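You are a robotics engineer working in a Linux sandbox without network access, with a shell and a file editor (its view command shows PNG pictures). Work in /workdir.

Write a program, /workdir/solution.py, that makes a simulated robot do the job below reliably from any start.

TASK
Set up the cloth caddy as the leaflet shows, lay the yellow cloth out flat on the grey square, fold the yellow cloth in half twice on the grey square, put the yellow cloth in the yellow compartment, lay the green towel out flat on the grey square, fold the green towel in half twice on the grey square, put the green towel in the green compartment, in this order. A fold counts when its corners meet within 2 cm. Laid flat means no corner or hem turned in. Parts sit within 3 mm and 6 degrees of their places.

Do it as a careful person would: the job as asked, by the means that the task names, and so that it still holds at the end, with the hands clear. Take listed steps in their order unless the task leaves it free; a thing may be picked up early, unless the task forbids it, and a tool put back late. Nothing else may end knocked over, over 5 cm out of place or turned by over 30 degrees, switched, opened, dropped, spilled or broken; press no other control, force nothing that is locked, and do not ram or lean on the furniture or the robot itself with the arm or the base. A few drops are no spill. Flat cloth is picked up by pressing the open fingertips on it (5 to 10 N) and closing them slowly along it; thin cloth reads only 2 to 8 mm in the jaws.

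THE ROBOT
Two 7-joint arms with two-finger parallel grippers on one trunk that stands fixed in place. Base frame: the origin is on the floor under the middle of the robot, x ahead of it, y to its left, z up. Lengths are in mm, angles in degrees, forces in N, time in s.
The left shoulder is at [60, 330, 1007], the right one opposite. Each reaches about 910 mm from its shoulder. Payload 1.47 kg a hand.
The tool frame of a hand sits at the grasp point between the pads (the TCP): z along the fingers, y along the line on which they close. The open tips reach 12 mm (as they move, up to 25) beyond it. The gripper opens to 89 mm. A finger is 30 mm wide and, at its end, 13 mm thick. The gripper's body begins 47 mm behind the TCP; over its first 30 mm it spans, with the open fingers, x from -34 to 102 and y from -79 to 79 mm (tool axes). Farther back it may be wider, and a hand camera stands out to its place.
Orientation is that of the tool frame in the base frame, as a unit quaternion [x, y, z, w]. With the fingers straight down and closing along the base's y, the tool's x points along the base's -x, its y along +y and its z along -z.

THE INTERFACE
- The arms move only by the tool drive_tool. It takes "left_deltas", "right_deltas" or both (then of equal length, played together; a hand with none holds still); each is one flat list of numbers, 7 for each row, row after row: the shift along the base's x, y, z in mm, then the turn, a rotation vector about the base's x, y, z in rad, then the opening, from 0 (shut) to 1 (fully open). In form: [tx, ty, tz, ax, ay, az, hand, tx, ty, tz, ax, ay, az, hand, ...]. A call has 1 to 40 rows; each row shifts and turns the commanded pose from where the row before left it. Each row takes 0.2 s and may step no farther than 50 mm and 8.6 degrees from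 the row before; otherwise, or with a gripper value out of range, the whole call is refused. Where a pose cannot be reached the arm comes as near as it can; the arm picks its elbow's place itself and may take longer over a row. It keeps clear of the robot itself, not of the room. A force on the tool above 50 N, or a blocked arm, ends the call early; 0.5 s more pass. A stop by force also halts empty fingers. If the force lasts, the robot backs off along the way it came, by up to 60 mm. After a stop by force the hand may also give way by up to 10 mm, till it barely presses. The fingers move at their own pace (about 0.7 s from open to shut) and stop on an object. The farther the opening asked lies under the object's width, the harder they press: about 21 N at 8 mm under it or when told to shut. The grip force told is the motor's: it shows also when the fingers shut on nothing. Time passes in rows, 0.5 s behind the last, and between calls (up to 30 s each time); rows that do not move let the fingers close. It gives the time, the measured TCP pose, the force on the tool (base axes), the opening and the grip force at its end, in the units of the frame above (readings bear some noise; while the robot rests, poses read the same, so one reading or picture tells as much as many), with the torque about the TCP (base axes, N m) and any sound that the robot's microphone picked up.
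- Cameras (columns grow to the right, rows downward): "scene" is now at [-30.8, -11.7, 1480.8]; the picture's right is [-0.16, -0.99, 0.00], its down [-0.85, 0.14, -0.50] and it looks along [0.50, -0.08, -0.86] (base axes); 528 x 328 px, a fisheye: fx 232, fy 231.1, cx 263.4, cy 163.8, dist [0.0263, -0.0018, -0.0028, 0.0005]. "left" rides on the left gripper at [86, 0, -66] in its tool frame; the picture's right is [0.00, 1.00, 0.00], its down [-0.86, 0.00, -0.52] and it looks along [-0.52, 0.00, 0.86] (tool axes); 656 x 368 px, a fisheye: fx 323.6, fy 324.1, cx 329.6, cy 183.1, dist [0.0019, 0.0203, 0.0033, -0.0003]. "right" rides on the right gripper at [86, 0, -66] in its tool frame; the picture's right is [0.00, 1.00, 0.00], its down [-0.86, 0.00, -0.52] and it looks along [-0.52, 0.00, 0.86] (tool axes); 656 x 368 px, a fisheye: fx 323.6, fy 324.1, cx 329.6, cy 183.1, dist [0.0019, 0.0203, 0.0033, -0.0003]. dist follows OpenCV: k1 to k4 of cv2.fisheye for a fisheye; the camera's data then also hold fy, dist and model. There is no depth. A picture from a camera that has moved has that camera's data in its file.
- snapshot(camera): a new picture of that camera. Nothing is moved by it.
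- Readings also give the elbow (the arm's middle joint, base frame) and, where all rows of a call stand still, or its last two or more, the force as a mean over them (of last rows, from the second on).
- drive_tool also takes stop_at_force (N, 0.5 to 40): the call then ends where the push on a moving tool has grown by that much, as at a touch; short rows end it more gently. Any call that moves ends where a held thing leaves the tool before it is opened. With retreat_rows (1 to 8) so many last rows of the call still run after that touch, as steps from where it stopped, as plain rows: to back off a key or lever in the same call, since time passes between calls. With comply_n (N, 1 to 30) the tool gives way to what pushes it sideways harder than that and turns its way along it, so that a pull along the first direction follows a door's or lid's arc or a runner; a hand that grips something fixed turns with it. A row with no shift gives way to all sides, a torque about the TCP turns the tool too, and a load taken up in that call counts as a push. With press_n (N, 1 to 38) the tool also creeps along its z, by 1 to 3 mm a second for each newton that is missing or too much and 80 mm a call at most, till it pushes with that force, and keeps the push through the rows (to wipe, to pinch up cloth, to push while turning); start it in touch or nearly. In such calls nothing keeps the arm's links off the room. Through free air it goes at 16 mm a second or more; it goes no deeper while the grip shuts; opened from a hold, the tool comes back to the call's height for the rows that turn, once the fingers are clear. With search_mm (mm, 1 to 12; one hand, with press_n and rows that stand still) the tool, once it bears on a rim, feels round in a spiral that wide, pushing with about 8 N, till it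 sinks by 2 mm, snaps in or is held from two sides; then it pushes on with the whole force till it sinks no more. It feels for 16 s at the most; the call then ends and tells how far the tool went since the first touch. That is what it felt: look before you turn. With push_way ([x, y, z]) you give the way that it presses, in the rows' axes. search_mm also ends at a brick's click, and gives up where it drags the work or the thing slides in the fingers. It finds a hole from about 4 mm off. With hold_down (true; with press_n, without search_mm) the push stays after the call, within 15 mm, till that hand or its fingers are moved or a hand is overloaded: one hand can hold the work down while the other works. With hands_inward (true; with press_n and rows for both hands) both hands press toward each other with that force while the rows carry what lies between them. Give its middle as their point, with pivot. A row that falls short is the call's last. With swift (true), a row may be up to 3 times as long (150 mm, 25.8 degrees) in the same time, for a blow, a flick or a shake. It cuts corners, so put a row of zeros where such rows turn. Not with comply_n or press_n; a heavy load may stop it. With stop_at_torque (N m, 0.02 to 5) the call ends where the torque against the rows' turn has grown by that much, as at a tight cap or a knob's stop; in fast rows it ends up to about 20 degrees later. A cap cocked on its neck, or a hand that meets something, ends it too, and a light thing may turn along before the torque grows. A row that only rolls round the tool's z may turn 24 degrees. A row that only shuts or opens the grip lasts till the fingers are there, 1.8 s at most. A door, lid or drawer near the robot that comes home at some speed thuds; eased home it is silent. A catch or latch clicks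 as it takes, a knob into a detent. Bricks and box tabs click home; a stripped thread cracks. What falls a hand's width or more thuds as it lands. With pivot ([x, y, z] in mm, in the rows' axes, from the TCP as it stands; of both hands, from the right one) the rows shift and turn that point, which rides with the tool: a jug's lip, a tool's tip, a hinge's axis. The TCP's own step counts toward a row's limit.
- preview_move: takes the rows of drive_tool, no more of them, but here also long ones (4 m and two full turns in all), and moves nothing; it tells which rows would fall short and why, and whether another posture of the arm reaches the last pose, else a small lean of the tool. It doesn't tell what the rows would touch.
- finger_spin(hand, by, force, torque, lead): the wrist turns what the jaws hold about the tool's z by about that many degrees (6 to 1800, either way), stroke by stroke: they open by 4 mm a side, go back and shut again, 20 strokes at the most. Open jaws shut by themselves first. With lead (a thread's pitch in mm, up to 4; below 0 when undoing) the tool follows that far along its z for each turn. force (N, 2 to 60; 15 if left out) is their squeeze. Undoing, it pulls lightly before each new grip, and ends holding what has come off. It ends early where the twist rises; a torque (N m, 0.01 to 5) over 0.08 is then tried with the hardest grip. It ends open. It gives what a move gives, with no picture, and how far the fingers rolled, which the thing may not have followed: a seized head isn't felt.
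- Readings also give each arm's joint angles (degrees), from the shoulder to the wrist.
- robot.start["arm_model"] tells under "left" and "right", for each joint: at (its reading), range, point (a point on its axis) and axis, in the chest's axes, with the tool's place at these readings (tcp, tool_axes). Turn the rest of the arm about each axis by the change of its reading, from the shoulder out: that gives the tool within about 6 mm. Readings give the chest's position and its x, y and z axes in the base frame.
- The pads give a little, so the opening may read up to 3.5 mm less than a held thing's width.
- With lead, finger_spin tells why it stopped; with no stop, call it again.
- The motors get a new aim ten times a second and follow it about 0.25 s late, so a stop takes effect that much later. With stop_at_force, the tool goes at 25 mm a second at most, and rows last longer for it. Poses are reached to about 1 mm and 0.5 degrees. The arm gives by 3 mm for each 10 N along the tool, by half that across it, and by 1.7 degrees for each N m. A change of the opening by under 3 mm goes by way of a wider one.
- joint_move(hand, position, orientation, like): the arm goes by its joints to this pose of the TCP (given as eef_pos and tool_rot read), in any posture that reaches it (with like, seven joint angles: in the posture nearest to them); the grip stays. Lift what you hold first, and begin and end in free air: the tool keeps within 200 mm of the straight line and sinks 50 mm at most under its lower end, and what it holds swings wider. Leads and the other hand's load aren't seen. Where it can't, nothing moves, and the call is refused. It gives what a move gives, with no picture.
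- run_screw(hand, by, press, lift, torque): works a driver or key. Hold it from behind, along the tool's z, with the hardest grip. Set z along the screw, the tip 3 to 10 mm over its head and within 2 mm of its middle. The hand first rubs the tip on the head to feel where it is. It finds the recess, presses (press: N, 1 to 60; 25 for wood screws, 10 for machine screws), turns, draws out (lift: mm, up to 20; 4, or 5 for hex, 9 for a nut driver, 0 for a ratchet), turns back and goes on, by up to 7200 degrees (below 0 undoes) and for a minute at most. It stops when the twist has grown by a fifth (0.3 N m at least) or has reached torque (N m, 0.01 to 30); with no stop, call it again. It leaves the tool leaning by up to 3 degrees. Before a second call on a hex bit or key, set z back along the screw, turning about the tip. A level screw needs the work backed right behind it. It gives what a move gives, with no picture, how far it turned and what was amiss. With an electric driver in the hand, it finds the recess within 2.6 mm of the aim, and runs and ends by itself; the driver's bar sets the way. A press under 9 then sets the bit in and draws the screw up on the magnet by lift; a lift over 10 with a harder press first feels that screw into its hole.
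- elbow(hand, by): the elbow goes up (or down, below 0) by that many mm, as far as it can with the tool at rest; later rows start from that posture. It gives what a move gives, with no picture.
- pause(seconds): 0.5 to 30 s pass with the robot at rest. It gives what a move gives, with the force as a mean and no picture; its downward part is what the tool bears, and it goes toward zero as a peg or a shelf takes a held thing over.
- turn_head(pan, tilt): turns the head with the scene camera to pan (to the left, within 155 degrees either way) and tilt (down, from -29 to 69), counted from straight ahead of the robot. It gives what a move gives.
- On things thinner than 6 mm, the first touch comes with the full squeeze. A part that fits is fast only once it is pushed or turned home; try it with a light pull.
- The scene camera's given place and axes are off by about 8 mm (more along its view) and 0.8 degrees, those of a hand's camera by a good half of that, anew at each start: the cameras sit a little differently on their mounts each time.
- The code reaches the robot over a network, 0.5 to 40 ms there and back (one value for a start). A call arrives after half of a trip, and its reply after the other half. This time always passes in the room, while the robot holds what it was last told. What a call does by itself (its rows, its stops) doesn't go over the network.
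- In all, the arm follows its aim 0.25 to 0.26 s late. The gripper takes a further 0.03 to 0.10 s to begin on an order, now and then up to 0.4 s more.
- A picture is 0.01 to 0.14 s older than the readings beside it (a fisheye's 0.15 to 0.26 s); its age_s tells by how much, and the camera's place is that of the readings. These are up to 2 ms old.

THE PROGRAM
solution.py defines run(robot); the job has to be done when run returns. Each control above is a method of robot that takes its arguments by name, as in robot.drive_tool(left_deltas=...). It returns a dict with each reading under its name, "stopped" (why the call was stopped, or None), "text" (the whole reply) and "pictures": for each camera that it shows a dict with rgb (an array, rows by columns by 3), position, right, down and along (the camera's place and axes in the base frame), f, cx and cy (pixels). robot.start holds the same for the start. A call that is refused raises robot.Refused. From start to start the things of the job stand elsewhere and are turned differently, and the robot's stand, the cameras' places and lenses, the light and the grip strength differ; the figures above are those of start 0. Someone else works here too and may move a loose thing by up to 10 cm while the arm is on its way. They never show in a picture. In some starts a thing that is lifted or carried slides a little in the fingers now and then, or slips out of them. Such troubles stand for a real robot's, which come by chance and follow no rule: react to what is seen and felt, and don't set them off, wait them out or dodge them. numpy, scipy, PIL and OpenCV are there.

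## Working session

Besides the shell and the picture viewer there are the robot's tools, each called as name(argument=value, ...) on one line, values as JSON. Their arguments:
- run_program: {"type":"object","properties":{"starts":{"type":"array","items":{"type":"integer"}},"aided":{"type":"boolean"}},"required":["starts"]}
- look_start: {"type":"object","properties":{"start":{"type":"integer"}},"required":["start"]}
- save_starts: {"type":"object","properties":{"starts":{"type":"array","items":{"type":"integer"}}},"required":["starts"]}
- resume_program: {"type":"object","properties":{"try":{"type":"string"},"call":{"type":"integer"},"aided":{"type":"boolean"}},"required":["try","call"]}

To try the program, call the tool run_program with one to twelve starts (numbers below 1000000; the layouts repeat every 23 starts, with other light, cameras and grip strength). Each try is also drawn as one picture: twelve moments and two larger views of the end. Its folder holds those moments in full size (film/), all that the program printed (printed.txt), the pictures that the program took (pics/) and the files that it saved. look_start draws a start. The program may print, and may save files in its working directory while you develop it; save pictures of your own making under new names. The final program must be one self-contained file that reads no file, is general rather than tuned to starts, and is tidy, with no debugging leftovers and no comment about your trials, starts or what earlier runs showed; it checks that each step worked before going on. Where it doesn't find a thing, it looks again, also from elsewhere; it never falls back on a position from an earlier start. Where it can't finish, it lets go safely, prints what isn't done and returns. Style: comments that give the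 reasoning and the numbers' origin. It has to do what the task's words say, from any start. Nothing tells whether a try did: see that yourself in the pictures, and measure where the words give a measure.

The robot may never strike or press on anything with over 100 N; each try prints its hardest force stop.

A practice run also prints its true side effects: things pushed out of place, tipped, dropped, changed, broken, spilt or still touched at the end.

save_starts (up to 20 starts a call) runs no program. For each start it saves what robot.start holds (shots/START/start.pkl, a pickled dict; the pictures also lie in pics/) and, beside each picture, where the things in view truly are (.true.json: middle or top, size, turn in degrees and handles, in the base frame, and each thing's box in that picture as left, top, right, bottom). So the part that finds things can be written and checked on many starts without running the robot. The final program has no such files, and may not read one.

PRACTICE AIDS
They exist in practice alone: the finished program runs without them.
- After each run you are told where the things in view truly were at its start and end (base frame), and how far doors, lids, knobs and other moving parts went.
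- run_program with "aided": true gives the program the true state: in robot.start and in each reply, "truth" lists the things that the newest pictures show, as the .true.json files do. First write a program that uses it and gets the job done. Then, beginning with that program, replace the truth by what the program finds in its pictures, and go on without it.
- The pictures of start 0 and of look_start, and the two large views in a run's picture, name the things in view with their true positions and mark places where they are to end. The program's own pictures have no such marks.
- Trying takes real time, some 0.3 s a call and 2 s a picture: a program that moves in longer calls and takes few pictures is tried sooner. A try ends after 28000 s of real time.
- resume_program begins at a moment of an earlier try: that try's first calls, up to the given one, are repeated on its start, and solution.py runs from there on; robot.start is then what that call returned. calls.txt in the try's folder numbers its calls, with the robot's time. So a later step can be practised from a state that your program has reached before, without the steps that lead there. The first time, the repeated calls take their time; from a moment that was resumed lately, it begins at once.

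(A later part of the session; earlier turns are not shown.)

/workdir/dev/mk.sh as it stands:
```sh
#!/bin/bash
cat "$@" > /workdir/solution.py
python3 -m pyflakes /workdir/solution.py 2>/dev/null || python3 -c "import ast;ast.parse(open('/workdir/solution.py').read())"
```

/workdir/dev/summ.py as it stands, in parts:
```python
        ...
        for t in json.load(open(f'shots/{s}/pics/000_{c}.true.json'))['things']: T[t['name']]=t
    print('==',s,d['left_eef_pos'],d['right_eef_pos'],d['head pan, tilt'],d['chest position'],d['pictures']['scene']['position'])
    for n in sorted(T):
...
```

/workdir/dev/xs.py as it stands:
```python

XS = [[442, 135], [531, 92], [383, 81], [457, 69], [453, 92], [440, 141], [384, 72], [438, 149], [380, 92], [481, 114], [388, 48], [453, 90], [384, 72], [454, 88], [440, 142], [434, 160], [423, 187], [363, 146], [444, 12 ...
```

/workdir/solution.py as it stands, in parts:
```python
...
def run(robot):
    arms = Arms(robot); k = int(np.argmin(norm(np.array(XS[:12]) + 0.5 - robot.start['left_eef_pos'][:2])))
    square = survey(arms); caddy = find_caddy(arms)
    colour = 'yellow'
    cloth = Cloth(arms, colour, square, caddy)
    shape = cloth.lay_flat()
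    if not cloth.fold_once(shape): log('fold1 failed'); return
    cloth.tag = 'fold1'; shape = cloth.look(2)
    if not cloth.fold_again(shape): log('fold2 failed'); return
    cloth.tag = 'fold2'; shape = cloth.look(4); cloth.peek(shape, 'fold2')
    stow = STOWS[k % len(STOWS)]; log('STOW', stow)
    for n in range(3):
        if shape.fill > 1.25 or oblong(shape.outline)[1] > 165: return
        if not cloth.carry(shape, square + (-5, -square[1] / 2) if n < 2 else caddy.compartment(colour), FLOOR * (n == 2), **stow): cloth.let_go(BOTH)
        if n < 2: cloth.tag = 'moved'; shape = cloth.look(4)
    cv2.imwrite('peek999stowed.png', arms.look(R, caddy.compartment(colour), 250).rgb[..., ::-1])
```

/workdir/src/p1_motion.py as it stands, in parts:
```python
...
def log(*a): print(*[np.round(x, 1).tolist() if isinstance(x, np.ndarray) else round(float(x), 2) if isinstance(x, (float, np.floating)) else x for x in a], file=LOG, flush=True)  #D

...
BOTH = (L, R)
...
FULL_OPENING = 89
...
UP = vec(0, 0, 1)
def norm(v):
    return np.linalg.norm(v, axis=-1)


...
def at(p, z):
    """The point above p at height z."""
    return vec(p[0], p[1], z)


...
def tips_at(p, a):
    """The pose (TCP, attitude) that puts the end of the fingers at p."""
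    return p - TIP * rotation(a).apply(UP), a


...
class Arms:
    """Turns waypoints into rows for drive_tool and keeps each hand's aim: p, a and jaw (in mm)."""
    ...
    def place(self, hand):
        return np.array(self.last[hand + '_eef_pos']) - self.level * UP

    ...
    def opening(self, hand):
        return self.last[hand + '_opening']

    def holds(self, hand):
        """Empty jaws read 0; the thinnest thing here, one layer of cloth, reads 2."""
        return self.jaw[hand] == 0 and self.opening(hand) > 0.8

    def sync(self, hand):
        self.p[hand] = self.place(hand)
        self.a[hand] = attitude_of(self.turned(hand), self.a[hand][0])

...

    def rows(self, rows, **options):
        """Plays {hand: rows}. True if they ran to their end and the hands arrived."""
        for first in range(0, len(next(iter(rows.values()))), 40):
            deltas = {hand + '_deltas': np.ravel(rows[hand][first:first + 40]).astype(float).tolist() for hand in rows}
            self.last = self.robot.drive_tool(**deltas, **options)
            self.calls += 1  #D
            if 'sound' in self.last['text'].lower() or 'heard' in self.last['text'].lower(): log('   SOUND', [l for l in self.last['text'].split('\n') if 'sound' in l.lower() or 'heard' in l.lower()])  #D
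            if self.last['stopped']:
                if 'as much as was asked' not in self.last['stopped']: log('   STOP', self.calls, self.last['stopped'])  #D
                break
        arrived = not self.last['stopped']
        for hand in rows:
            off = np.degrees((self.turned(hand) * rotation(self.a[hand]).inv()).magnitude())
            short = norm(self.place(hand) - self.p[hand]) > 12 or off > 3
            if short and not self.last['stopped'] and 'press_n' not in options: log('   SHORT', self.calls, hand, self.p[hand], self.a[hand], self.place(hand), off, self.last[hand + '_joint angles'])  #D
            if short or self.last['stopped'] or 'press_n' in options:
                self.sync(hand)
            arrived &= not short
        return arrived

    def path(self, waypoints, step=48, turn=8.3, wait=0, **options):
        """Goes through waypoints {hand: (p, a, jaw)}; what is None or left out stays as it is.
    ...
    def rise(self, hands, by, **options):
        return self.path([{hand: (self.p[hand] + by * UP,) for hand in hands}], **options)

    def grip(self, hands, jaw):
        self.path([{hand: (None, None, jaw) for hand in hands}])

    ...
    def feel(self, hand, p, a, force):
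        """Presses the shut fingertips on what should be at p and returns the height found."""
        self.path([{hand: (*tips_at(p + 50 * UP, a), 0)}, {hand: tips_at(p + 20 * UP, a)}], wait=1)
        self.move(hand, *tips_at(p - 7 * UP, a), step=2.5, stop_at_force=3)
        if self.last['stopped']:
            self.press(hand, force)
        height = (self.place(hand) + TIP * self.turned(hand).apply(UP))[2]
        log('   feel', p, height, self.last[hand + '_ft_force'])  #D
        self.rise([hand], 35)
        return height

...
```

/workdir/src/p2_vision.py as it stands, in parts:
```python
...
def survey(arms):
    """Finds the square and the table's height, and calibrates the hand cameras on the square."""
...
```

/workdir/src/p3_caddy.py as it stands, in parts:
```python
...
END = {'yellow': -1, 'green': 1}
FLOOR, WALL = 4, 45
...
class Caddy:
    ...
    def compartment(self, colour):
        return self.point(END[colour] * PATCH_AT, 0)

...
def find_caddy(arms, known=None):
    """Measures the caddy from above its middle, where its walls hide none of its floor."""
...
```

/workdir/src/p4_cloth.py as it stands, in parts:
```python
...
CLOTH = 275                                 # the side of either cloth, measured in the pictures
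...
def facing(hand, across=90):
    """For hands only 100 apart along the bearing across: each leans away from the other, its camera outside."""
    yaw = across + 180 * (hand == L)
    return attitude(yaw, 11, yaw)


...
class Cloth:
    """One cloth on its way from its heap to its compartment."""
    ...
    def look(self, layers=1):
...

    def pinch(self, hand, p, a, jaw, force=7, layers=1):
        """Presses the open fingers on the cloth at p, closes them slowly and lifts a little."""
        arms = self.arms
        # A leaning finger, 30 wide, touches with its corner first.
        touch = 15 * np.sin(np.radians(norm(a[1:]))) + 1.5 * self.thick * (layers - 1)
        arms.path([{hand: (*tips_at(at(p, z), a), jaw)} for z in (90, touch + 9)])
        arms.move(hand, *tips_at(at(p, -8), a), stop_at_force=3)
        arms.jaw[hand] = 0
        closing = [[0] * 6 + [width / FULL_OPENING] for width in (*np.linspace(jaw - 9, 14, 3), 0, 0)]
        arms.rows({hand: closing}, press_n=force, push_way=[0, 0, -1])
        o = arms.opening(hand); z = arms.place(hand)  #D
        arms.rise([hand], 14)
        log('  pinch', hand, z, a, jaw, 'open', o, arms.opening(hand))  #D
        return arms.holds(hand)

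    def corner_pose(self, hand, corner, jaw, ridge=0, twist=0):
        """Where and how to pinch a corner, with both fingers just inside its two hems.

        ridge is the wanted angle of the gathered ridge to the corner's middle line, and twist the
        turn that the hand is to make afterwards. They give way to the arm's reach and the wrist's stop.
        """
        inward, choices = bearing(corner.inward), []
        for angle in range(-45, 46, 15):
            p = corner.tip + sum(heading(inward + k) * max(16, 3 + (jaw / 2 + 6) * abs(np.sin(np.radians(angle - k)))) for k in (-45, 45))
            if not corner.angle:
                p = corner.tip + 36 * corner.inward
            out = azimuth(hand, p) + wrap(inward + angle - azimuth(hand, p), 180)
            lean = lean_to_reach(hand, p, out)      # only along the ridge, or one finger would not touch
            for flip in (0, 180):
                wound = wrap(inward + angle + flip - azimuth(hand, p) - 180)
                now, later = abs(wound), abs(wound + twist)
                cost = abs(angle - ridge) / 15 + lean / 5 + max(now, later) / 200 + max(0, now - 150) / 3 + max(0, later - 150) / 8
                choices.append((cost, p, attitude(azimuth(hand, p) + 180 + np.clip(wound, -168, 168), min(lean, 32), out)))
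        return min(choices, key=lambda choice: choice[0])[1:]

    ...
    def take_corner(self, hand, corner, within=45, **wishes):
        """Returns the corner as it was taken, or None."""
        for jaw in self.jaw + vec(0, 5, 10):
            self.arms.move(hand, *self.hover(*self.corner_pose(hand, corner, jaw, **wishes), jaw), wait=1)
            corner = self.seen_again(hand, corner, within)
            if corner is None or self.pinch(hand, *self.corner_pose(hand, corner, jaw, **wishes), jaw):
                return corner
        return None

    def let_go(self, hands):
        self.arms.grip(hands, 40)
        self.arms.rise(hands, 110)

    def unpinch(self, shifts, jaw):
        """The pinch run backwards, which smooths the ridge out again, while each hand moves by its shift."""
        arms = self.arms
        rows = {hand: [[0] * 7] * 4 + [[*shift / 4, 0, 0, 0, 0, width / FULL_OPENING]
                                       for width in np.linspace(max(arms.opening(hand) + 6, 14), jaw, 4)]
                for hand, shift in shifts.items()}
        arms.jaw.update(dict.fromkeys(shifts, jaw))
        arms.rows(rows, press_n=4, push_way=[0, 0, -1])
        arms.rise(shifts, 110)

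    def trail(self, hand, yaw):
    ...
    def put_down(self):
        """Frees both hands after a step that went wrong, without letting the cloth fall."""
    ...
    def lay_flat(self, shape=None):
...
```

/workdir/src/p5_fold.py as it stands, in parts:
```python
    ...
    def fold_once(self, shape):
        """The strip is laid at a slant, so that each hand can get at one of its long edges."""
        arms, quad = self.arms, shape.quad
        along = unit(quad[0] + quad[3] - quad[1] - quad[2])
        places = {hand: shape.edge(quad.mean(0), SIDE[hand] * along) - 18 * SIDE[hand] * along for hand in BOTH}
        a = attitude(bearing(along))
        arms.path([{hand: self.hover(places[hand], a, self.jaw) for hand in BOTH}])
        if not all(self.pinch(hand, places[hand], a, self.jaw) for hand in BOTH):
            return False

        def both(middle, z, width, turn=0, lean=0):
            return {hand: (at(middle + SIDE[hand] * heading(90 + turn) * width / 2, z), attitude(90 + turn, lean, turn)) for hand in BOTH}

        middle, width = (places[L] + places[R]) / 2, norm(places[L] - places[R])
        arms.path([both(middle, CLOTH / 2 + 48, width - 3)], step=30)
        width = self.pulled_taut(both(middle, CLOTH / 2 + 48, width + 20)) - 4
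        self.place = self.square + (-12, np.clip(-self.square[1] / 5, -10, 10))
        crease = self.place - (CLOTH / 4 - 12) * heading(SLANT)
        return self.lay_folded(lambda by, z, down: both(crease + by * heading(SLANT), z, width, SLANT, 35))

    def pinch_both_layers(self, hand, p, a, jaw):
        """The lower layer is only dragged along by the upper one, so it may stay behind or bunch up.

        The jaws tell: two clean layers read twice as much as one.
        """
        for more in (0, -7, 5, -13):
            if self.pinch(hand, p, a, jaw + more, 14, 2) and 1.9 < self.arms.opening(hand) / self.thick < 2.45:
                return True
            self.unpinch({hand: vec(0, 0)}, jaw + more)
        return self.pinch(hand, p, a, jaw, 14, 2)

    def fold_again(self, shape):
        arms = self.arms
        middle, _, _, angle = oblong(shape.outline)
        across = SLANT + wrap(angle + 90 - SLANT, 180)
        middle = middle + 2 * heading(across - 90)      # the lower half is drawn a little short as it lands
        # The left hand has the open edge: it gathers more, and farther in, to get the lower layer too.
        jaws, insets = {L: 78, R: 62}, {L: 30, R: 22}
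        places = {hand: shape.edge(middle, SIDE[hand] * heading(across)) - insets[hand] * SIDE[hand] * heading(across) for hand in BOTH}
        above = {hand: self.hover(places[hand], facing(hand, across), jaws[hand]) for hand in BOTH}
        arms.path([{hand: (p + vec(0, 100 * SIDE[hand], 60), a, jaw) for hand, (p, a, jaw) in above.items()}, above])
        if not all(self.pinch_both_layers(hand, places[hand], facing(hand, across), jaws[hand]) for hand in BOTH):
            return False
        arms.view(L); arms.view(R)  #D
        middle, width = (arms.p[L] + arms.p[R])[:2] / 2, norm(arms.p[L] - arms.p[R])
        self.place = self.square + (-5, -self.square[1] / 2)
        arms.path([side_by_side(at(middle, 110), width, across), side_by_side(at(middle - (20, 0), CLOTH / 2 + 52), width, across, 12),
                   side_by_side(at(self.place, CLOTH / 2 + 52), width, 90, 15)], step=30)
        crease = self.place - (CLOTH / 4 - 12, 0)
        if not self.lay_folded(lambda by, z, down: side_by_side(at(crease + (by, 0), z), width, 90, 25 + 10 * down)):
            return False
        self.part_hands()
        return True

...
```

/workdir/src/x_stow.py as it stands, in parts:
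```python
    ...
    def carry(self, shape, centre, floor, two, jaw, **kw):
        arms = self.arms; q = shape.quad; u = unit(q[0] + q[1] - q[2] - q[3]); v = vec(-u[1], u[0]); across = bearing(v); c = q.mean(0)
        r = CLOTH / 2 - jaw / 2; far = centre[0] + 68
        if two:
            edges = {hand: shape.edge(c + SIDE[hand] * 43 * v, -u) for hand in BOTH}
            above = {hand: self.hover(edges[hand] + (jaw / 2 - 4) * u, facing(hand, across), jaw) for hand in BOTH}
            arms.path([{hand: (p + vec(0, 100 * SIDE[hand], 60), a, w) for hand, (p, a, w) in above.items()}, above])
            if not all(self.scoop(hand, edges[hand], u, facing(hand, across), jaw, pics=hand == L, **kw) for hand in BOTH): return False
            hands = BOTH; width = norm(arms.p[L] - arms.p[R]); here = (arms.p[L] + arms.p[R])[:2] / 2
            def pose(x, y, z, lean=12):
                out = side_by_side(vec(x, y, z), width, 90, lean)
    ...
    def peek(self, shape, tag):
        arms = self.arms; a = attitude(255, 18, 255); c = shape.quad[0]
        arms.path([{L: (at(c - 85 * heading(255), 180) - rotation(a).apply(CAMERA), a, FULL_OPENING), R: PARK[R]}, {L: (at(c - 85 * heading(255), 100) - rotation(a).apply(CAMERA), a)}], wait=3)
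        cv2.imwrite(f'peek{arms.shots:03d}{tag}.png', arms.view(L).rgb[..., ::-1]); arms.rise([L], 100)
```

View /workdir/dev/t.png

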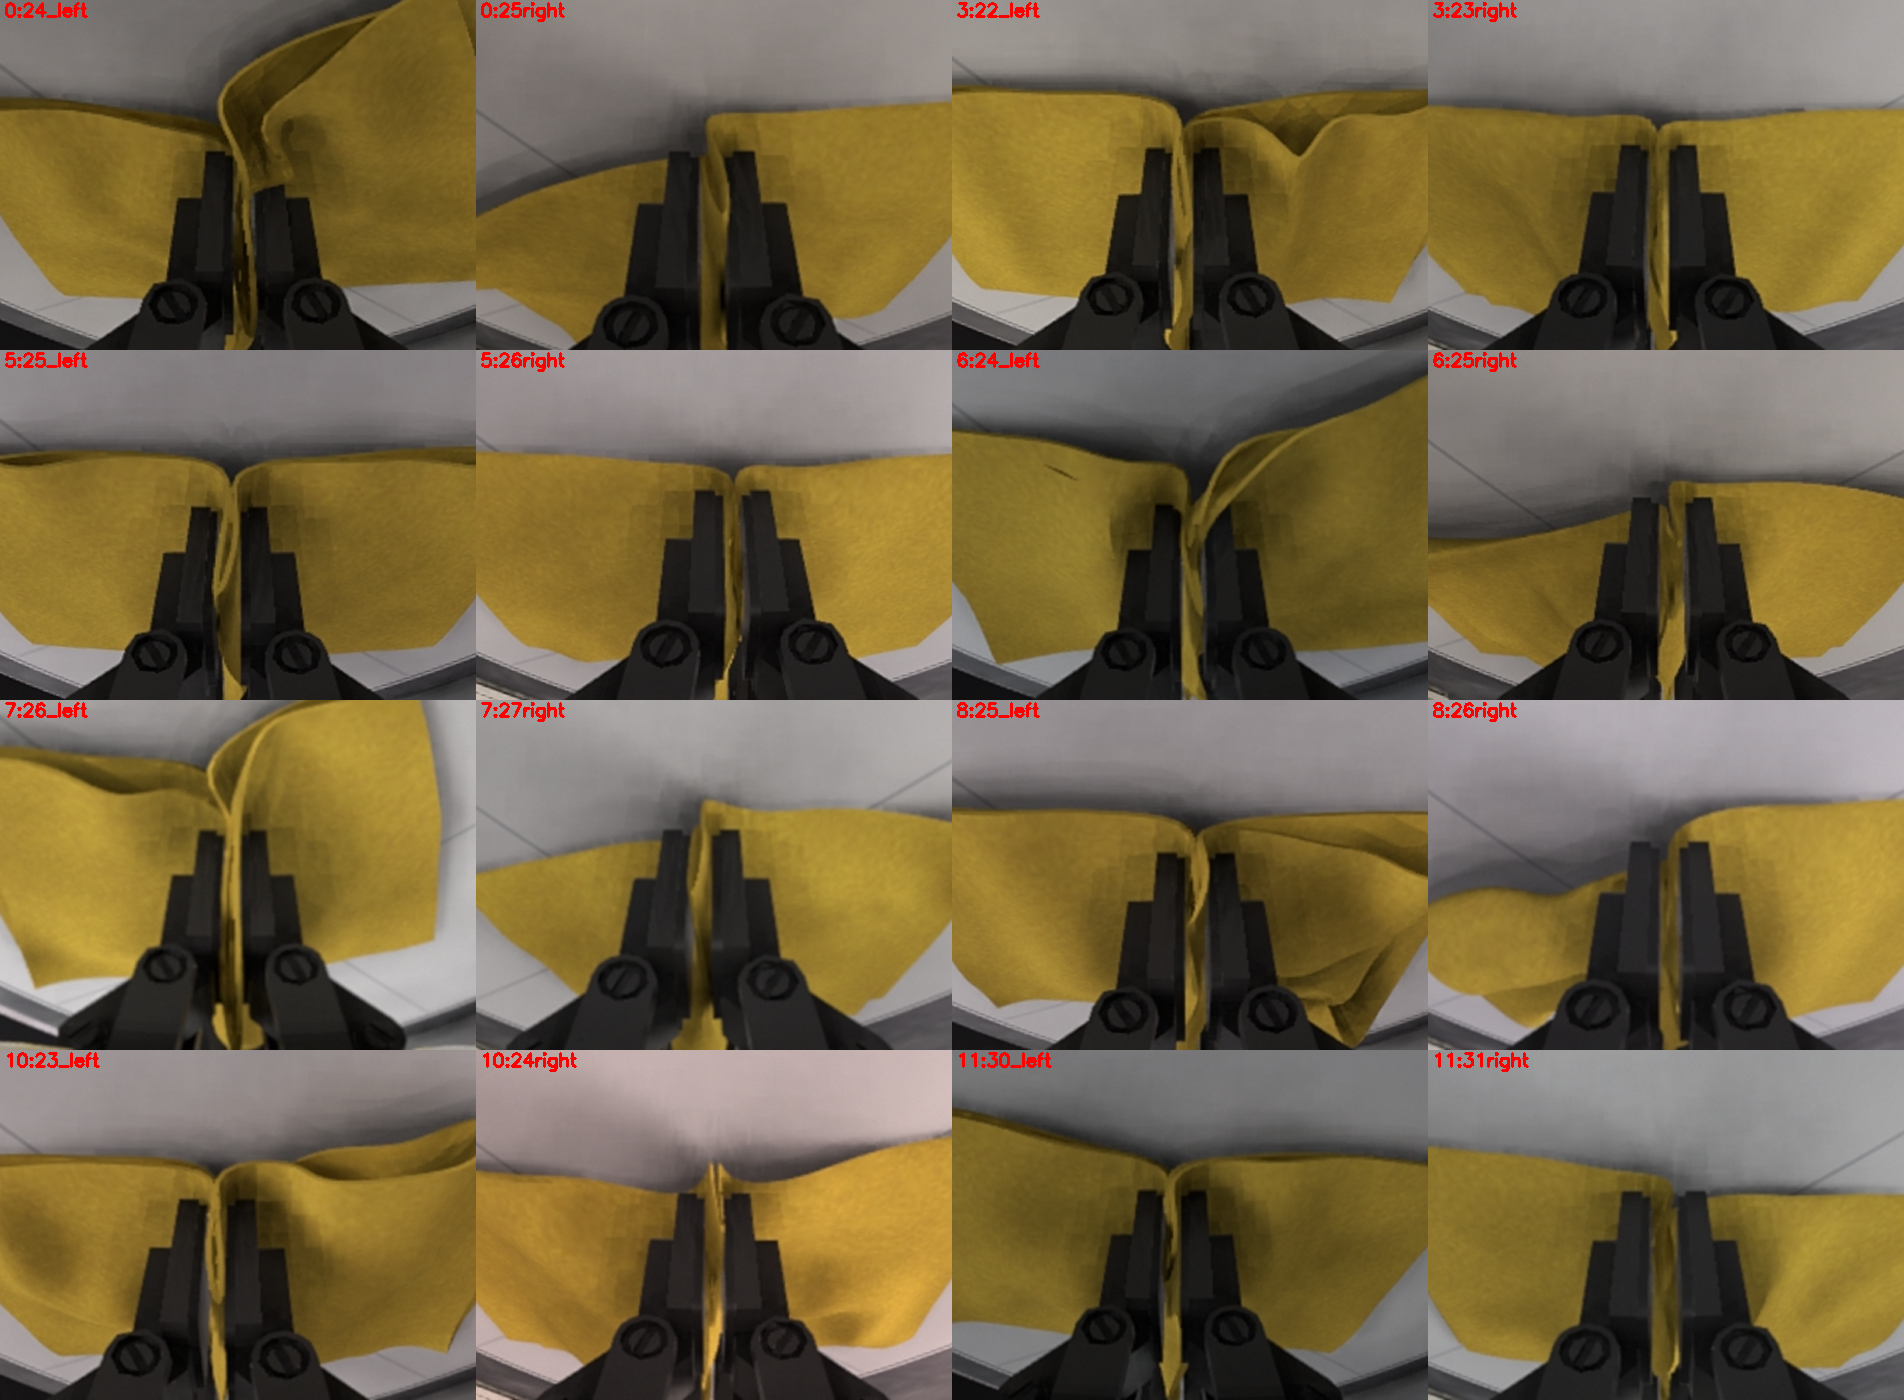

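```bash
cd /workdir/src; python3 - <<'E'
import re
s=open('p1_motion.py').read()
s=s.replace('''    def grip(self, hands, jaw):''','''    def lift_off(self, hands, by, force):
        """Rises from a push. The outstretched arm gives by up to 0.9 mm a newton, so its aim is read anew."""
        self.path([{hand: (self.p[hand] + (by + 0.9 * force) * UP,) for hand in hands}], wait=1, expect=False)
        for hand in hands:
            self.sync(hand)

    def grip(self, hands, jaw):''')
s=s.replace("def rows(self, rows, **options):","def rows(self, rows, expect=True, **options):")
s=s.replace("if short and not self.last['stopped'] and 'press_n' not in options: log(","if expect and short and not self.last['stopped'] and 'press_n' not in options: log(")
s=s.replace("        self.rise([hand], 35)\n        return height","        self.lift_off([hand], 30, force)\n        return height")
open('p1_motion.py','w').write(s)
s=open('p4_cloth.py').read()
a=s.index("    def pinch(self, hand, p, a"); b=s.index("    def corner_pose")
s=s[:a]+'''    def pinch(self, poses, jaw, force=7, layers=1):
        """Presses the open fingers on the cloth at {hand: (p, a)}, closes them slowly and lifts a little."""
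        arms = self.arms

        def at_height(z):
            # A leaning finger, 30 wide, touches with its corner first.
            return {hand: (*tips_at(at(p, z + 15 * np.sin(np.radians(norm(a[1:])))), a), jaw) for hand, (p, a) in poses.items()}

        arms.path([at_height(90), at_height(9 + 1.5 * self.thick * (layers - 1))])
        arms.path([at_height(-10)], stop_at_force=3)
        arms.jaw.update(dict.fromkeys(poses, 0))
        widths = (*[jaw] * 3 * (len(poses) - 1), *np.arange(jaw - 9, 8, -11.5), 0, 0)
        arms.rows(dict.fromkeys(poses, [[0] * 6 + [width / FULL_OPENING] for width in widths]), press_n=force, push_way=[0, 0, -1])
        o = [arms.opening(hand) for hand in poses]; z = [arms.place(hand)[2] for hand in poses]; f = [arms.last[hand + '_ft_force'][2] for hand in poses]  #D
        arms.lift_off(poses, 10, force)
        log('  pinch', *poses, jaw, 'z', np.array(z), np.array([arms.place(hand)[2] for hand in poses]), 'f', f, 'open', o, [arms.opening(hand) for hand in poses])  #D
        return all(arms.holds(hand) for hand in poses)

'''+s[b:]
s=s.replace("self.pinch(hand, *self.corner_pose(hand, corner, jaw, **wishes), jaw)","self.pinch({hand: self.corner_pose(hand, corner, jaw, **wishes)}, jaw)")
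s=s.replace("        arms.rise(shifts, 110)\n","        arms.lift_off(shifts, 110, 4)\n")
open('p4_cloth.py','w').write(s)
s=open('p5_fold.py').read()
s=s.replace("if not all(self.pinch(hand, places[hand], a, self.jaw) for hand in BOTH):","if not self.pinch({hand: (places[hand], a) for hand in BOTH}, self.jaw):")
a=s.index("    def pinch_both_layers"); b=s.index("    def fold_again")
s=s[:a]+s[b:]
s=s.replace("def fold_again(self, shape):","def fold_again(self, shape, jaw=62, force=9, groups=(BOTH,), inset=26):")
s=s.replace("jaws, insets = {L: 78, R: 62}, {L: 30, R: 22}","jaws, insets = {L: jaw, R: jaw}, {L: inset, R: 22}")
s=s.replace("if not all(self.pinch_both_layers(hand, places[hand], facing(hand, across), jaws[hand]) for hand in BOTH):","if not all(self.pinch({hand: (places[hand], facing(hand, across)) for hand in group}, jaw, force, 2) for group in groups):")
open('p5_fold.py','w').write(s)
s=open('x_stow.py').read()
s=s.replace("arms.rise([hand], 14)","arms.lift_off([hand], 10, force)")
s=s.replace("r = CLOTH / 2 - jaw / 2; far = centre[0] + 68","r = CLOTH / 2 - jaw / 2; far = centre[0] + 76")
open('x_stow.py','w').write(s)
E
cat > m_cloth.py <<'E'


FOLDS = [dict(), dict(jaw=76), dict(force=14), dict(groups=([R], [L]))]
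STOWS = [dict(two=False, jaw=66), dict(two=False, jaw=58), dict(two=False, jaw=76)]


def run(robot):
    arms = Arms(robot); k = int(np.argmin(norm(np.array(XS[:12]) + 0.5 - robot.start['left_eef_pos'][:2])))
    square = survey(arms); caddy = find_caddy(arms)
    for colour in END:
        cloth = Cloth(arms, colour, square, caddy)
        shape = cloth.lay_flat()
        if not cloth.fold_once(shape): log('fold1 failed'); cloth.put_down(); return
        cloth.tag = 'fold1'; shape = cloth.look(2); fold = FOLDS[k % 4]; log('VARIANT', fold)
        if not cloth.fold_again(shape, **fold): log('fold2 failed'); cloth.put_down(); return
        cloth.tag = 'fold2'; shape = cloth.look(4); cloth.peek(shape, 'fold2')
        stow = STOWS[k % len(STOWS)]; log('STOW', stow)
        if not cloth.carry(shape, caddy.compartment(colour), FLOOR, **stow): cloth.let_go(BOTH)
        im = arms.look(R, caddy.compartment(colour), 250).rgb[..., ::-1]
        cv2.imwrite(f'peek{arms.shots:03d}stowed.png', im)
        if arms.last['time'] > 520: return
E
../dev/mk.sh p1_motion.py p2_vision.py p3_caddy.py p4_cloth.py p5_fold.py x_stow.py ../dev/xs.py m_cloth.py
cat > ../dev/lg.sh <<'E'
#!/bin/bash
# lg.sh run starts... : fold lines of the logs, compact
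r=$1; shift
for k in "$@"; do echo "== $k"; awk '/FLAT/{p=1} p{print} /pack hang|failed/{p=0}' /workdir/runs/${r}_start$k/log.txt | grep -v untwist | sed -E 's/look [0-9]+([a-z0-9]+) t [0-9.]+ cover [0-9.]+/\1/; s/centre \[[^]]*\]//; s/sides \[[^]]*\]//; s/ z \[[^]]*\] \[[^]]*\] f \[[^]]*\]//; s/ open \[[^]]*\]//; s/left right //; s/shot [0-9]+//; s/(SHORT [0-9]+ [a-z]+).*/\1/; s/, [0-9.]+\]$/]/; s/STOW.*//' | tr '\n' ' ' | sed 's/FLAT/\n /g; s/  */ /g' | grep -v '^ *$'; echo; done | grep -v '^$'
E
chmod +x ../dev/lg.sh; sed -i 's/, \[0-9.\]+\\\]\$\/\]\//XXXX\/\//' ../dev/lg.sh; cat ../dev/lg.sh | tail -1 | cut -c1-600; rm -f /workdir/log.txt; du -sh /workdir/runs
```

```text
for k in "$@"; do echo "== $k"; awk '/FLAT/{p=1} p{print} /pack hang|failed/{p=0}' /workdir/runs/${r}_start$k/log.txt | grep -v untwist | sed -E 's/look [0-9]+([a-z0-9]+) t [0-9.]+ cover [0-9.]+/\1/; s/centre \[[^]]*\]//; s/sides \[[^]]*\]//; s/ z \[[^]]*\] \[[^]]*\] f \[[^]]*\]//; s/ open \[[^]]*\]//; s/left right //; s/shot [0-9]+//; s/(SHORT [0-9]+ [a-z]+).*/\1/; s/XXXX//; s/STOW.*//' | tr '\n' ' ' | sed 's/FLAT/\n /g; s/  */ /g' | grep -v '^ *$'; echo; done | grep -v '^$'
3.0G	/workdir/runs
```

run_program(starts=[0,1,2,3,4,5,6,7,8,9,10,11], aided=true)

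```text
start 0: the program ran to its end; ended at 465 s after 238 calls; force stops 0; side effects: none; picture: runs/024_start0/film.png
truly, at the start (base frame, mm): divider middle [739.0, -521.0, 770.0], turned -7.0 degrees; yellow marker peg middle [590.0, -596.0, 761.0], turned 106.0 degrees; green marker peg middle [582.0, -530.0, 761.0], turned 14.0 degrees; yellow cloth middle [539.0, 218.0, 762.0]; grey square top [605.0, -5.0, 740.0], turned -90.0 degrees; yellow compartment top [526.0, -300.0, 744.0], turned -90.0 degrees; green towel middle [786.0, 354.0, 759.0]; green compartment top [714.0, -300.0, 744.0], turned -90.0 degrees; marker holder middle [525.0, -480.0, 749.0], turned -90.0 degrees
truly, at the end (base frame, mm): divider middle [739.0, -521.0, 770.0], turned -7.0 degrees; yellow marker peg middle [590.0, -596.0, 761.0], turned 106.0 degrees; green marker peg middle [582.0, -530.0, 761.0], turned 14.0 degrees; yellow cloth middle [531.0, -306.0, 754.0]; grey square top [605.0, -5.0, 740.0], turned -90.0 degrees; yellow compartment top [525.0, -304.0, 744.0], turned -89.0 degrees; green towel middle [710.0, -299.0, 756.0]; green compartment top [713.0, -301.0, 744.0], turned -89.0 degrees; cloth caddy middle [619.0, -315.0, 762.0], turned -89.0 degrees; marker holder middle [525.0, -480.0, 749.0], turned -90.0 degrees; slotted rest middle [739.0, -521.0, 748.0], turned -7.0 degrees; leaflet middle [937.0, -44.0, 873.0], turned -87.0 degrees

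start 1: the program ran to its end; ended at 467 s after 237 calls; force stops 0; side effects: none; picture: runs/024_start1/film.png
truly, at the start (base frame, mm): divider middle [724.0, -602.0, 770.0], turned -1.0 degrees; yellow marker peg middle [625.0, -657.0, 761.0], turned -112.0 degrees; green marker peg middle [431.0, -628.0, 761.0], turned -150.0 degrees; yellow cloth middle [537.0, 207.0, 757.0]; grey square top [605.0, -105.0, 740.0], turned -90.0 degrees; yellow compartment top [526.0, -400.0, 744.0], turned -90.0 degrees; green towel middle [773.0, 208.0, 758.0]; green compartment top [714.0, -400.0, 744.0], turned -90.0 degrees; marker holder middle [525.0, -580.0, 749.0], turned -90.0 degrees
truly, at the end (base frame, mm): divider middle [724.0, -602.0, 770.0], turned -1.0 degrees; yellow marker peg middle [625.0, -657.0, 761.0], turned -112.0 degrees; green marker peg middle [431.0, -628.0, 761.0], turned -150.0 degrees; yellow cloth middle [526.0, -401.0, 753.0]; grey square top [605.0, -105.0, 740.0], turned -90.0 degrees; yellow compartment top [526.0, -400.0, 744.0], turned -90.0 degrees; green towel middle [715.0, -398.0, 756.0]; green compartment top [714.0, -400.0, 744.0], turned -90.0 degrees; cloth caddy middle [620.0, -413.0, 762.0], turned -90.0 degrees; slotted rest middle [724.0, -602.0, 748.0], turned -1.0 degrees; marker holder middle [525.0, -580.0, 749.0], turned -90.0 degrees; leaflet middle [941.0, -176.0, 873.0], turned -91.0 degrees

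start 2: the program ran to its end; ended at 409 s after 217 calls; force stops 0; side effects: none; picture: runs/024_start2/film.png
truly, at the start (base frame, mm): divider middle [714.0, -561.0, 770.0], turned 34.0 degrees; yellow marker peg middle [417.0, -567.0, 761.0], turned -145.0 degrees; green marker peg middle [548.0, -619.0, 751.0], turned -39.0 degrees; yellow cloth middle [536.0, 214.0, 755.0]; grey square top [605.0, -55.0, 740.0], turned -90.0 degrees; yellow compartment top [526.0, -350.0, 744.0], turned -90.0 degrees; green towel middle [789.0, 264.0, 757.0]; green compartment top [714.0, -350.0, 744.0], turned -90.0 degrees; cloth caddy middle [620.0, -363.0, 762.0], turned -90.0 degrees
truly, at the end (base frame, mm): divider middle [714.0, -561.0, 770.0], turned 34.0 degrees; yellow marker peg middle [417.0, -567.0, 761.0], turned -145.0 degrees; green marker peg middle [548.0, -619.0, 751.0], turned -39.0 degrees; yellow cloth middle [530.0, -344.0, 757.0]; grey square top [605.0, -55.0, 740.0], turned -90.0 degrees; yellow compartment top [526.0, -350.0, 744.0], turned -90.0 degrees; green towel middle [683.0, -347.0, 763.0]; green compartment top [714.0, -350.0, 744.0], turned -90.0 degrees; cloth caddy middle [620.0, -363.0, 762.0], turned -90.0 degrees; slotted rest middle [714.0, -561.0, 748.0], turned 34.0 degrees; marker holder middle [568.0, -562.0, 749.0], turned -123.0 degrees; leaflet middle [931.0, -230.0, 873.0], turned -93.0 degrees

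start 3: the program ran to its end; ended at 427 s after 218 calls; force stops 0; side effects: none; picture: runs/024_start3/film.png
truly, at the start (base frame, mm): divider middle [739.0, -569.0, 770.0], turned -24.0 degrees; yellow marker peg middle [510.0, -583.0, 761.0], turned -26.0 degrees; green marker peg middle [438.0, -555.0, 761.0], turned 67.0 degrees; yellow cloth middle [514.0, 287.0, 757.0]; grey square top [605.0, -55.0, 740.0], turned -90.0 degrees; yellow compartment top [526.0, -350.0, 744.0], turned -90.0 degrees; green towel middle [769.0, 258.0, 758.0]; green compartment top [714.0, -350.0, 744.0], turned -90.0 degrees; marker holder middle [525.0, -530.0, 749.0], turned -90.0 degrees
truly, at the end (base frame, mm): divider middle [739.0, -569.0, 770.0], turned -24.0 degrees; yellow marker peg middle [510.0, -583.0, 761.0], turned -26.0 degrees; green marker peg middle [438.0, -555.0, 761.0], turned 67.0 degrees; yellow cloth middle [550.0, -371.0, 758.0]; grey square top [605.0, -55.0, 740.0], turned -90.0 degrees; yellow compartment top [526.0, -350.0, 744.0], turned -90.0 degrees; green towel middle [701.0, -343.0, 756.0]; green compartment top [714.0, -350.0, 744.0], turned -90.0 degrees; cloth caddy middle [620.0, -363.0, 762.0], turned -90.0 degrees; slotted rest middle [739.0, -569.0, 748.0], turned -24.0 degrees; marker holder middle [525.0, -530.0, 749.0], turned -90.0 degrees; leaflet middle [948.0, -74.0, 873.0], turned -93.0 degrees

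start 4: the program ran to its end; ended at 465 s after 241 calls; force stops 0; side effects: none; picture: runs/024_start4/film.png
truly, at the start (base frame, mm): divider middle [729.0, -552.0, 770.0], turned -1.0 degrees; yellow marker peg middle [555.0, -589.0, 761.0], turned -112.0 degrees; green marker peg middle [453.0, -551.0, 761.0], turned 149.0 degrees; yellow cloth middle [547.0, 284.0, 758.0]; grey square top [605.0, -55.0, 740.0], turned -90.0 degrees; yellow compartment top [526.0, -350.0, 744.0], turned -90.0 degrees; green towel middle [781.0, 273.0, 759.0]; green compartment top [714.0, -350.0, 744.0], turned -90.0 degrees; marker holder middle [525.0, -530.0, 749.0], turned -90.0 degrees
truly, at the end (base frame, mm): divider middle [729.0, -552.0, 770.0], turned -1.0 degrees; yellow marker peg middle [555.0, -589.0, 761.0], turned -112.0 degrees; green marker peg middle [453.0, -551.0, 761.0], turned 149.0 degrees; yellow cloth middle [533.0, -339.0, 756.0]; grey square top [605.0, -55.0, 740.0], turned -90.0 degrees; yellow compartment top [526.0, -350.0, 744.0], turned -90.0 degrees; green towel middle [701.0, -353.0, 756.0]; green compartment top [714.0, -350.0, 744.0], turned -90.0 degrees; cloth caddy middle [620.0, -363.0, 762.0], turned -90.0 degrees; slotted rest middle [729.0, -552.0, 748.0], turned -1.0 degrees; marker holder middle [525.0, -530.0, 749.0], turned -90.0 degrees; leaflet middle [949.0, -34.0, 873.0], turned -91.0 degrees

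start 5: the program ran to its end; ended at 502 s after 265 calls; force stops 0; side effects: none; picture: runs/024_start5/film.png
truly, at the start (base frame, mm): divider middle [776.0, -426.0, 770.0], turned -3.0 degrees; yellow marker peg middle [614.0, -488.0, 751.0], turned -170.0 degrees; green marker peg middle [729.0, -565.0, 761.0], turned 67.0 degrees; yellow cloth middle [552.0, 352.0, 759.0]; grey square top [605.0, 45.0, 740.0], turned -90.0 degrees; yellow compartment top [526.0, -250.0, 744.0], turned -90.0 degrees; green towel middle [785.0, 368.0, 760.0]; green compartment top [714.0, -250.0, 744.0], turned -90.0 degrees; marker holder middle [575.0, -426.0, 749.0], turned -75.0 degrees
truly, at the end (base frame, mm): divider middle [776.0, -426.0, 770.0], turned -3.0 degrees; yellow marker peg middle [614.0, -488.0, 751.0], turned -170.0 degrees; green marker peg middle [729.0, -565.0, 761.0], turned 67.0 degrees; yellow cloth middle [523.0, -253.0, 751.0]; grey square top [605.0, 45.0, 740.0], turned -90.0 degrees; yellow compartment top [524.0, -257.0, 744.0], turned -89.0 degrees; green towel middle [702.0, -252.0, 757.0]; green compartment top [712.0, -254.0, 744.0], turned -89.0 degrees; cloth caddy middle [618.0, -268.0, 762.0], turned -89.0 degrees; marker holder middle [575.0, -426.0, 749.0], turned -75.0 degrees; slotted rest middle [776.0, -426.0, 748.0], turned -3.0 degrees; leaflet middle [930.0, -32.0, 873.0], turned -88.0 degrees

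start 6: the program ran to its end; ended at 463 s after 239 calls; force stops 0; side effects: none; picture: runs/024_start6/film.png
truly, at the start (base frame, mm): divider middle [684.0, -604.0, 770.0], turned 28.0 degrees; yellow marker peg middle [536.0, -552.0, 751.0], turned 172.0 degrees; green marker peg middle [498.0, -684.0, 761.0], turned 165.0 degrees; yellow cloth middle [538.0, 152.0, 756.0]; grey square top [605.0, -105.0, 740.0], turned -90.0 degrees; yellow compartment top [526.0, -400.0, 744.0], turned -90.0 degrees; green towel middle [792.0, 206.0, 758.0]; green compartment top [714.0, -400.0, 744.0], turned -90.0 degrees; marker holder middle [502.0, -590.0, 749.0], turned -103.0 degrees
truly, at the end (base frame, mm): divider middle [684.0, -604.0, 770.0], turned 28.0 degrees; green marker peg middle [498.0, -684.0, 761.0], turned 165.0 degrees; yellow cloth middle [530.0, -403.0, 752.0]; grey square top [605.0, -105.0, 740.0], turned -90.0 degrees; yellow compartment top [526.0, -400.0, 744.0], turned -90.0 degrees; green towel middle [715.0, -396.0, 758.0]; green compartment top [714.0, -400.0, 744.0], turned -90.0 degrees; cloth caddy middle [620.0, -413.0, 762.0], turned -90.0 degrees; slotted rest middle [684.0, -604.0, 748.0], turned 28.0 degrees; marker holder middle [502.0, -590.0, 749.0], turned -103.0 degrees; leaflet middle [952.0, -258.0, 873.0], turned -94.0 degrees

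start 7: the program ran to its end; ended at 507 s after 266 calls; force stops 0; side effects: none; picture: runs/024_start7/film.png
truly, at the start (base frame, mm): divider middle [679.0, -523.0, 770.0], turned -1.0 degrees; yellow marker peg middle [655.0, -598.0, 761.0], turned -159.0 degrees; green marker peg middle [485.0, -611.0, 751.0], turned 4.0 degrees; yellow cloth middle [553.0, 172.0, 758.0]; grey square top [605.0, -55.0, 740.0], turned -90.0 degrees; yellow compartment top [526.0, -350.0, 744.0], turned -90.0 degrees; green towel middle [770.0, 283.0, 758.0]; green compartment top [714.0, -350.0, 744.0], turned -90.0 degrees; cloth caddy middle [620.0, -363.0, 762.0], turned -90.0 degrees; marker holder middle [480.0, -546.0, 749.0], turned -86.0 degrees
truly, at the end (base frame, mm): divider middle [679.0, -523.0, 770.0], turned -1.0 degrees; yellow marker peg middle [655.0, -598.0, 761.0], turned -159.0 degrees; green marker peg middle [485.0, -611.0, 751.0], turned 4.0 degrees; yellow cloth middle [544.0, -357.0, 756.0]; grey square top [605.0, -55.0, 740.0], turned -90.0 degrees; yellow compartment top [526.0, -350.0, 744.0], turned -90.0 degrees; green towel middle [716.0, -345.0, 758.0]; green compartment top [714.0, -350.0, 744.0], turned -90.0 degrees; cloth caddy middle [620.0, -363.0, 762.0], turned -90.0 degrees; slotted rest middle [679.0, -523.0, 748.0], turned -1.0 degrees; marker holder middle [480.0, -546.0, 749.0], turned -86.0 degrees; leaflet middle [950.0, -119.0, 873.0], turned -93.0 degrees

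start 8: the program ran to its end; ended at 511 s after 259 calls; force stops 0; side effects: none; picture: runs/024_start8/film.png
truly, at the start (base frame, mm): divider middle [676.0, -542.0, 770.0], turned -35.0 degrees; yellow marker peg middle [492.0, -607.0, 761.0], turned 112.0 degrees; green marker peg middle [433.0, -541.0, 761.0], turned -164.0 degrees; yellow cloth middle [534.0, 263.0, 756.0]; grey square top [605.0, -55.0, 740.0], turned -90.0 degrees; yellow compartment top [526.0, -350.0, 744.0], turned -90.0 degrees; green towel middle [775.0, 284.0, 759.0]; green compartment top [714.0, -350.0, 744.0], turned -90.0 degrees; cloth caddy middle [620.0, -363.0, 762.0], turned -90.0 degrees
truly, at the end (base frame, mm): divider middle [676.0, -542.0, 770.0], turned -35.0 degrees; yellow marker peg middle [492.0, -607.0, 761.0], turned 112.0 degrees; green marker peg middle [433.0, -541.0, 761.0], turned -164.0 degrees; yellow cloth middle [518.0, -344.0, 754.0]; grey square top [605.0, -55.0, 740.0], turned -90.0 degrees; yellow compartment top [526.0, -350.0, 744.0], turned -90.0 degrees; green towel middle [678.0, -346.0, 762.0]; green compartment top [714.0, -350.0, 744.0], turned -90.0 degrees; cloth caddy middle [620.0, -363.0, 762.0], turned -90.0 degrees; slotted rest middle [676.0, -542.0, 748.0], turned -35.0 degrees; marker holder middle [525.0, -530.0, 749.0], turned -90.0 degrees; leaflet middle [935.0, -159.0, 873.0], turned -91.0 degrees

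start 9: the program ran to its end; ended at 543 s after 279 calls; force stops 1, the hardest at 56 N; side effects: none; picture: runs/024_start9/film.png
truly, at the start (base frame, mm): divider middle [689.0, -580.0, 770.0], turned -16.0 degrees; yellow marker peg middle [627.0, -502.0, 761.0], turned 3.0 degrees; green marker peg middle [596.0, -656.0, 761.0], turned 7.0 degrees; yellow cloth middle [510.0, 189.0, 757.0]; grey square top [605.0, -55.0, 740.0], turned -90.0 degrees; yellow compartment top [526.0, -350.0, 744.0], turned -90.0 degrees; green towel middle [804.0, 281.0, 759.0]; green compartment top [714.0, -350.0, 744.0], turned -90.0 degrees; cloth caddy middle [620.0, -363.0, 762.0], turned -90.0 degrees
truly, at the end (base frame, mm): divider middle [689.0, -580.0, 770.0], turned -16.0 degrees; yellow marker peg middle [627.0, -502.0, 761.0], turned 3.0 degrees; green marker peg middle [596.0, -656.0, 761.0], turned 7.0 degrees; yellow cloth middle [516.0, -351.0, 755.0]; grey square top [605.0, -55.0, 740.0], turned -90.0 degrees; yellow compartment top [526.0, -351.0, 744.0], turned -90.0 degrees; green towel middle [717.0, -345.0, 757.0]; green compartment top [714.0, -350.0, 744.0], turned -90.0 degrees; cloth caddy middle [620.0, -363.0, 762.0], turned -90.0 degrees; marker holder middle [525.0, -530.0, 749.0], turned -90.0 degrees; slotted rest middle [689.0, -580.0, 748.0], turned -16.0 degrees; leaflet middle [929.0, -129.0, 873.0], turned -88.0 degrees

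start 10: the program ran to its end; ended at 431 s after 223 calls; force stops 0; side effects: none; picture: runs/024_start10/film.png
truly, at the start (base frame, mm): divider middle [727.0, -517.0, 770.0], turned 10.0 degrees; yellow marker peg middle [438.0, -609.0, 761.0], turned 63.0 degrees; green marker peg middle [572.0, -627.0, 761.0], turned 49.0 degrees; yellow cloth middle [558.0, 264.0, 755.0]; grey square top [605.0, -55.0, 740.0], turned -90.0 degrees; yellow compartment top [526.0, -350.0, 744.0], turned -90.0 degrees; green towel middle [789.0, 248.0, 757.0]; green compartment top [714.0, -350.0, 744.0], turned -90.0 degrees; marker holder middle [525.0, -530.0, 749.0], turned -90.0 degrees
truly, at the end (base frame, mm): divider middle [727.0, -517.0, 770.0], turned 10.0 degrees; yellow marker peg middle [438.0, -609.0, 761.0], turned 63.0 degrees; green marker peg middle [572.0, -627.0, 761.0], turned 49.0 degrees; yellow cloth middle [531.0, -350.0, 756.0]; grey square top [605.0, -55.0, 740.0], turned -90.0 degrees; yellow compartment top [526.0, -350.0, 744.0], turned -90.0 degrees; green towel middle [682.0, -351.0, 768.0]; cloth caddy middle [620.0, -363.0, 762.0], turned -90.0 degrees; slotted rest middle [727.0, -517.0, 748.0], turned 10.0 degrees; marker holder middle [525.0, -530.0, 749.0], turned -90.0 degrees; leaflet middle [948.0, -58.0, 873.0], turned -89.0 degrees

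start 11: the program ran to its end; ended at 690 s after 355 calls; force stops 0; side effects: none; picture: runs/024_start11/film.png
truly, at the start (base frame, mm): divider middle [693.0, -579.0, 770.0], turned 14.0 degrees; yellow marker peg middle [484.0, -670.0, 761.0], turned -122.0 degrees; green marker peg middle [580.0, -684.0, 761.0], turned -147.0 degrees; yellow cloth middle [537.0, 225.0, 757.0]; grey square top [605.0, -105.0, 740.0], turned -90.0 degrees; yellow compartment top [526.0, -400.0, 744.0], turned -90.0 degrees; green towel middle [754.0, 216.0, 758.0]; green compartment top [714.0, -400.0, 744.0], turned -90.0 degrees; cloth caddy middle [620.0, -413.0, 762.0], turned -90.0 degrees; marker holder middle [525.0, -580.0, 749.0], turned -90.0 degrees; slotted rest middle [693.0, -579.0, 748.0], turned 14.0 degrees; leaflet middle [937.0, -185.0, 873.0], turned -86.0 degrees
truly, at the end (base frame, mm): divider middle [693.0, -579.0, 770.0], turned 14.0 degrees; yellow marker peg middle [484.0, -670.0, 761.0], turned -122.0 degrees; green marker peg middle [580.0, -684.0, 761.0], turned -147.0 degrees; yellow cloth middle [530.0, -398.0, 755.0]; grey square top [605.0, -105.0, 740.0], turned -90.0 degrees; yellow compartment top [526.0, -400.0, 744.0], turned -90.0 degrees; green towel middle [691.0, -396.0, 756.0]; green compartment top [714.0, -400.0, 744.0], turned -90.0 degrees; cloth caddy middle [620.0, -413.0, 762.0], turned -90.0 degrees; slotted rest middle [693.0, -579.0, 748.0], turned 14.0 degrees; marker holder middle [525.0, -580.0, 749.0], turned -90.0 degrees; leaflet middle [937.0, -185.0, 873.0], turned -86.0 degrees
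```

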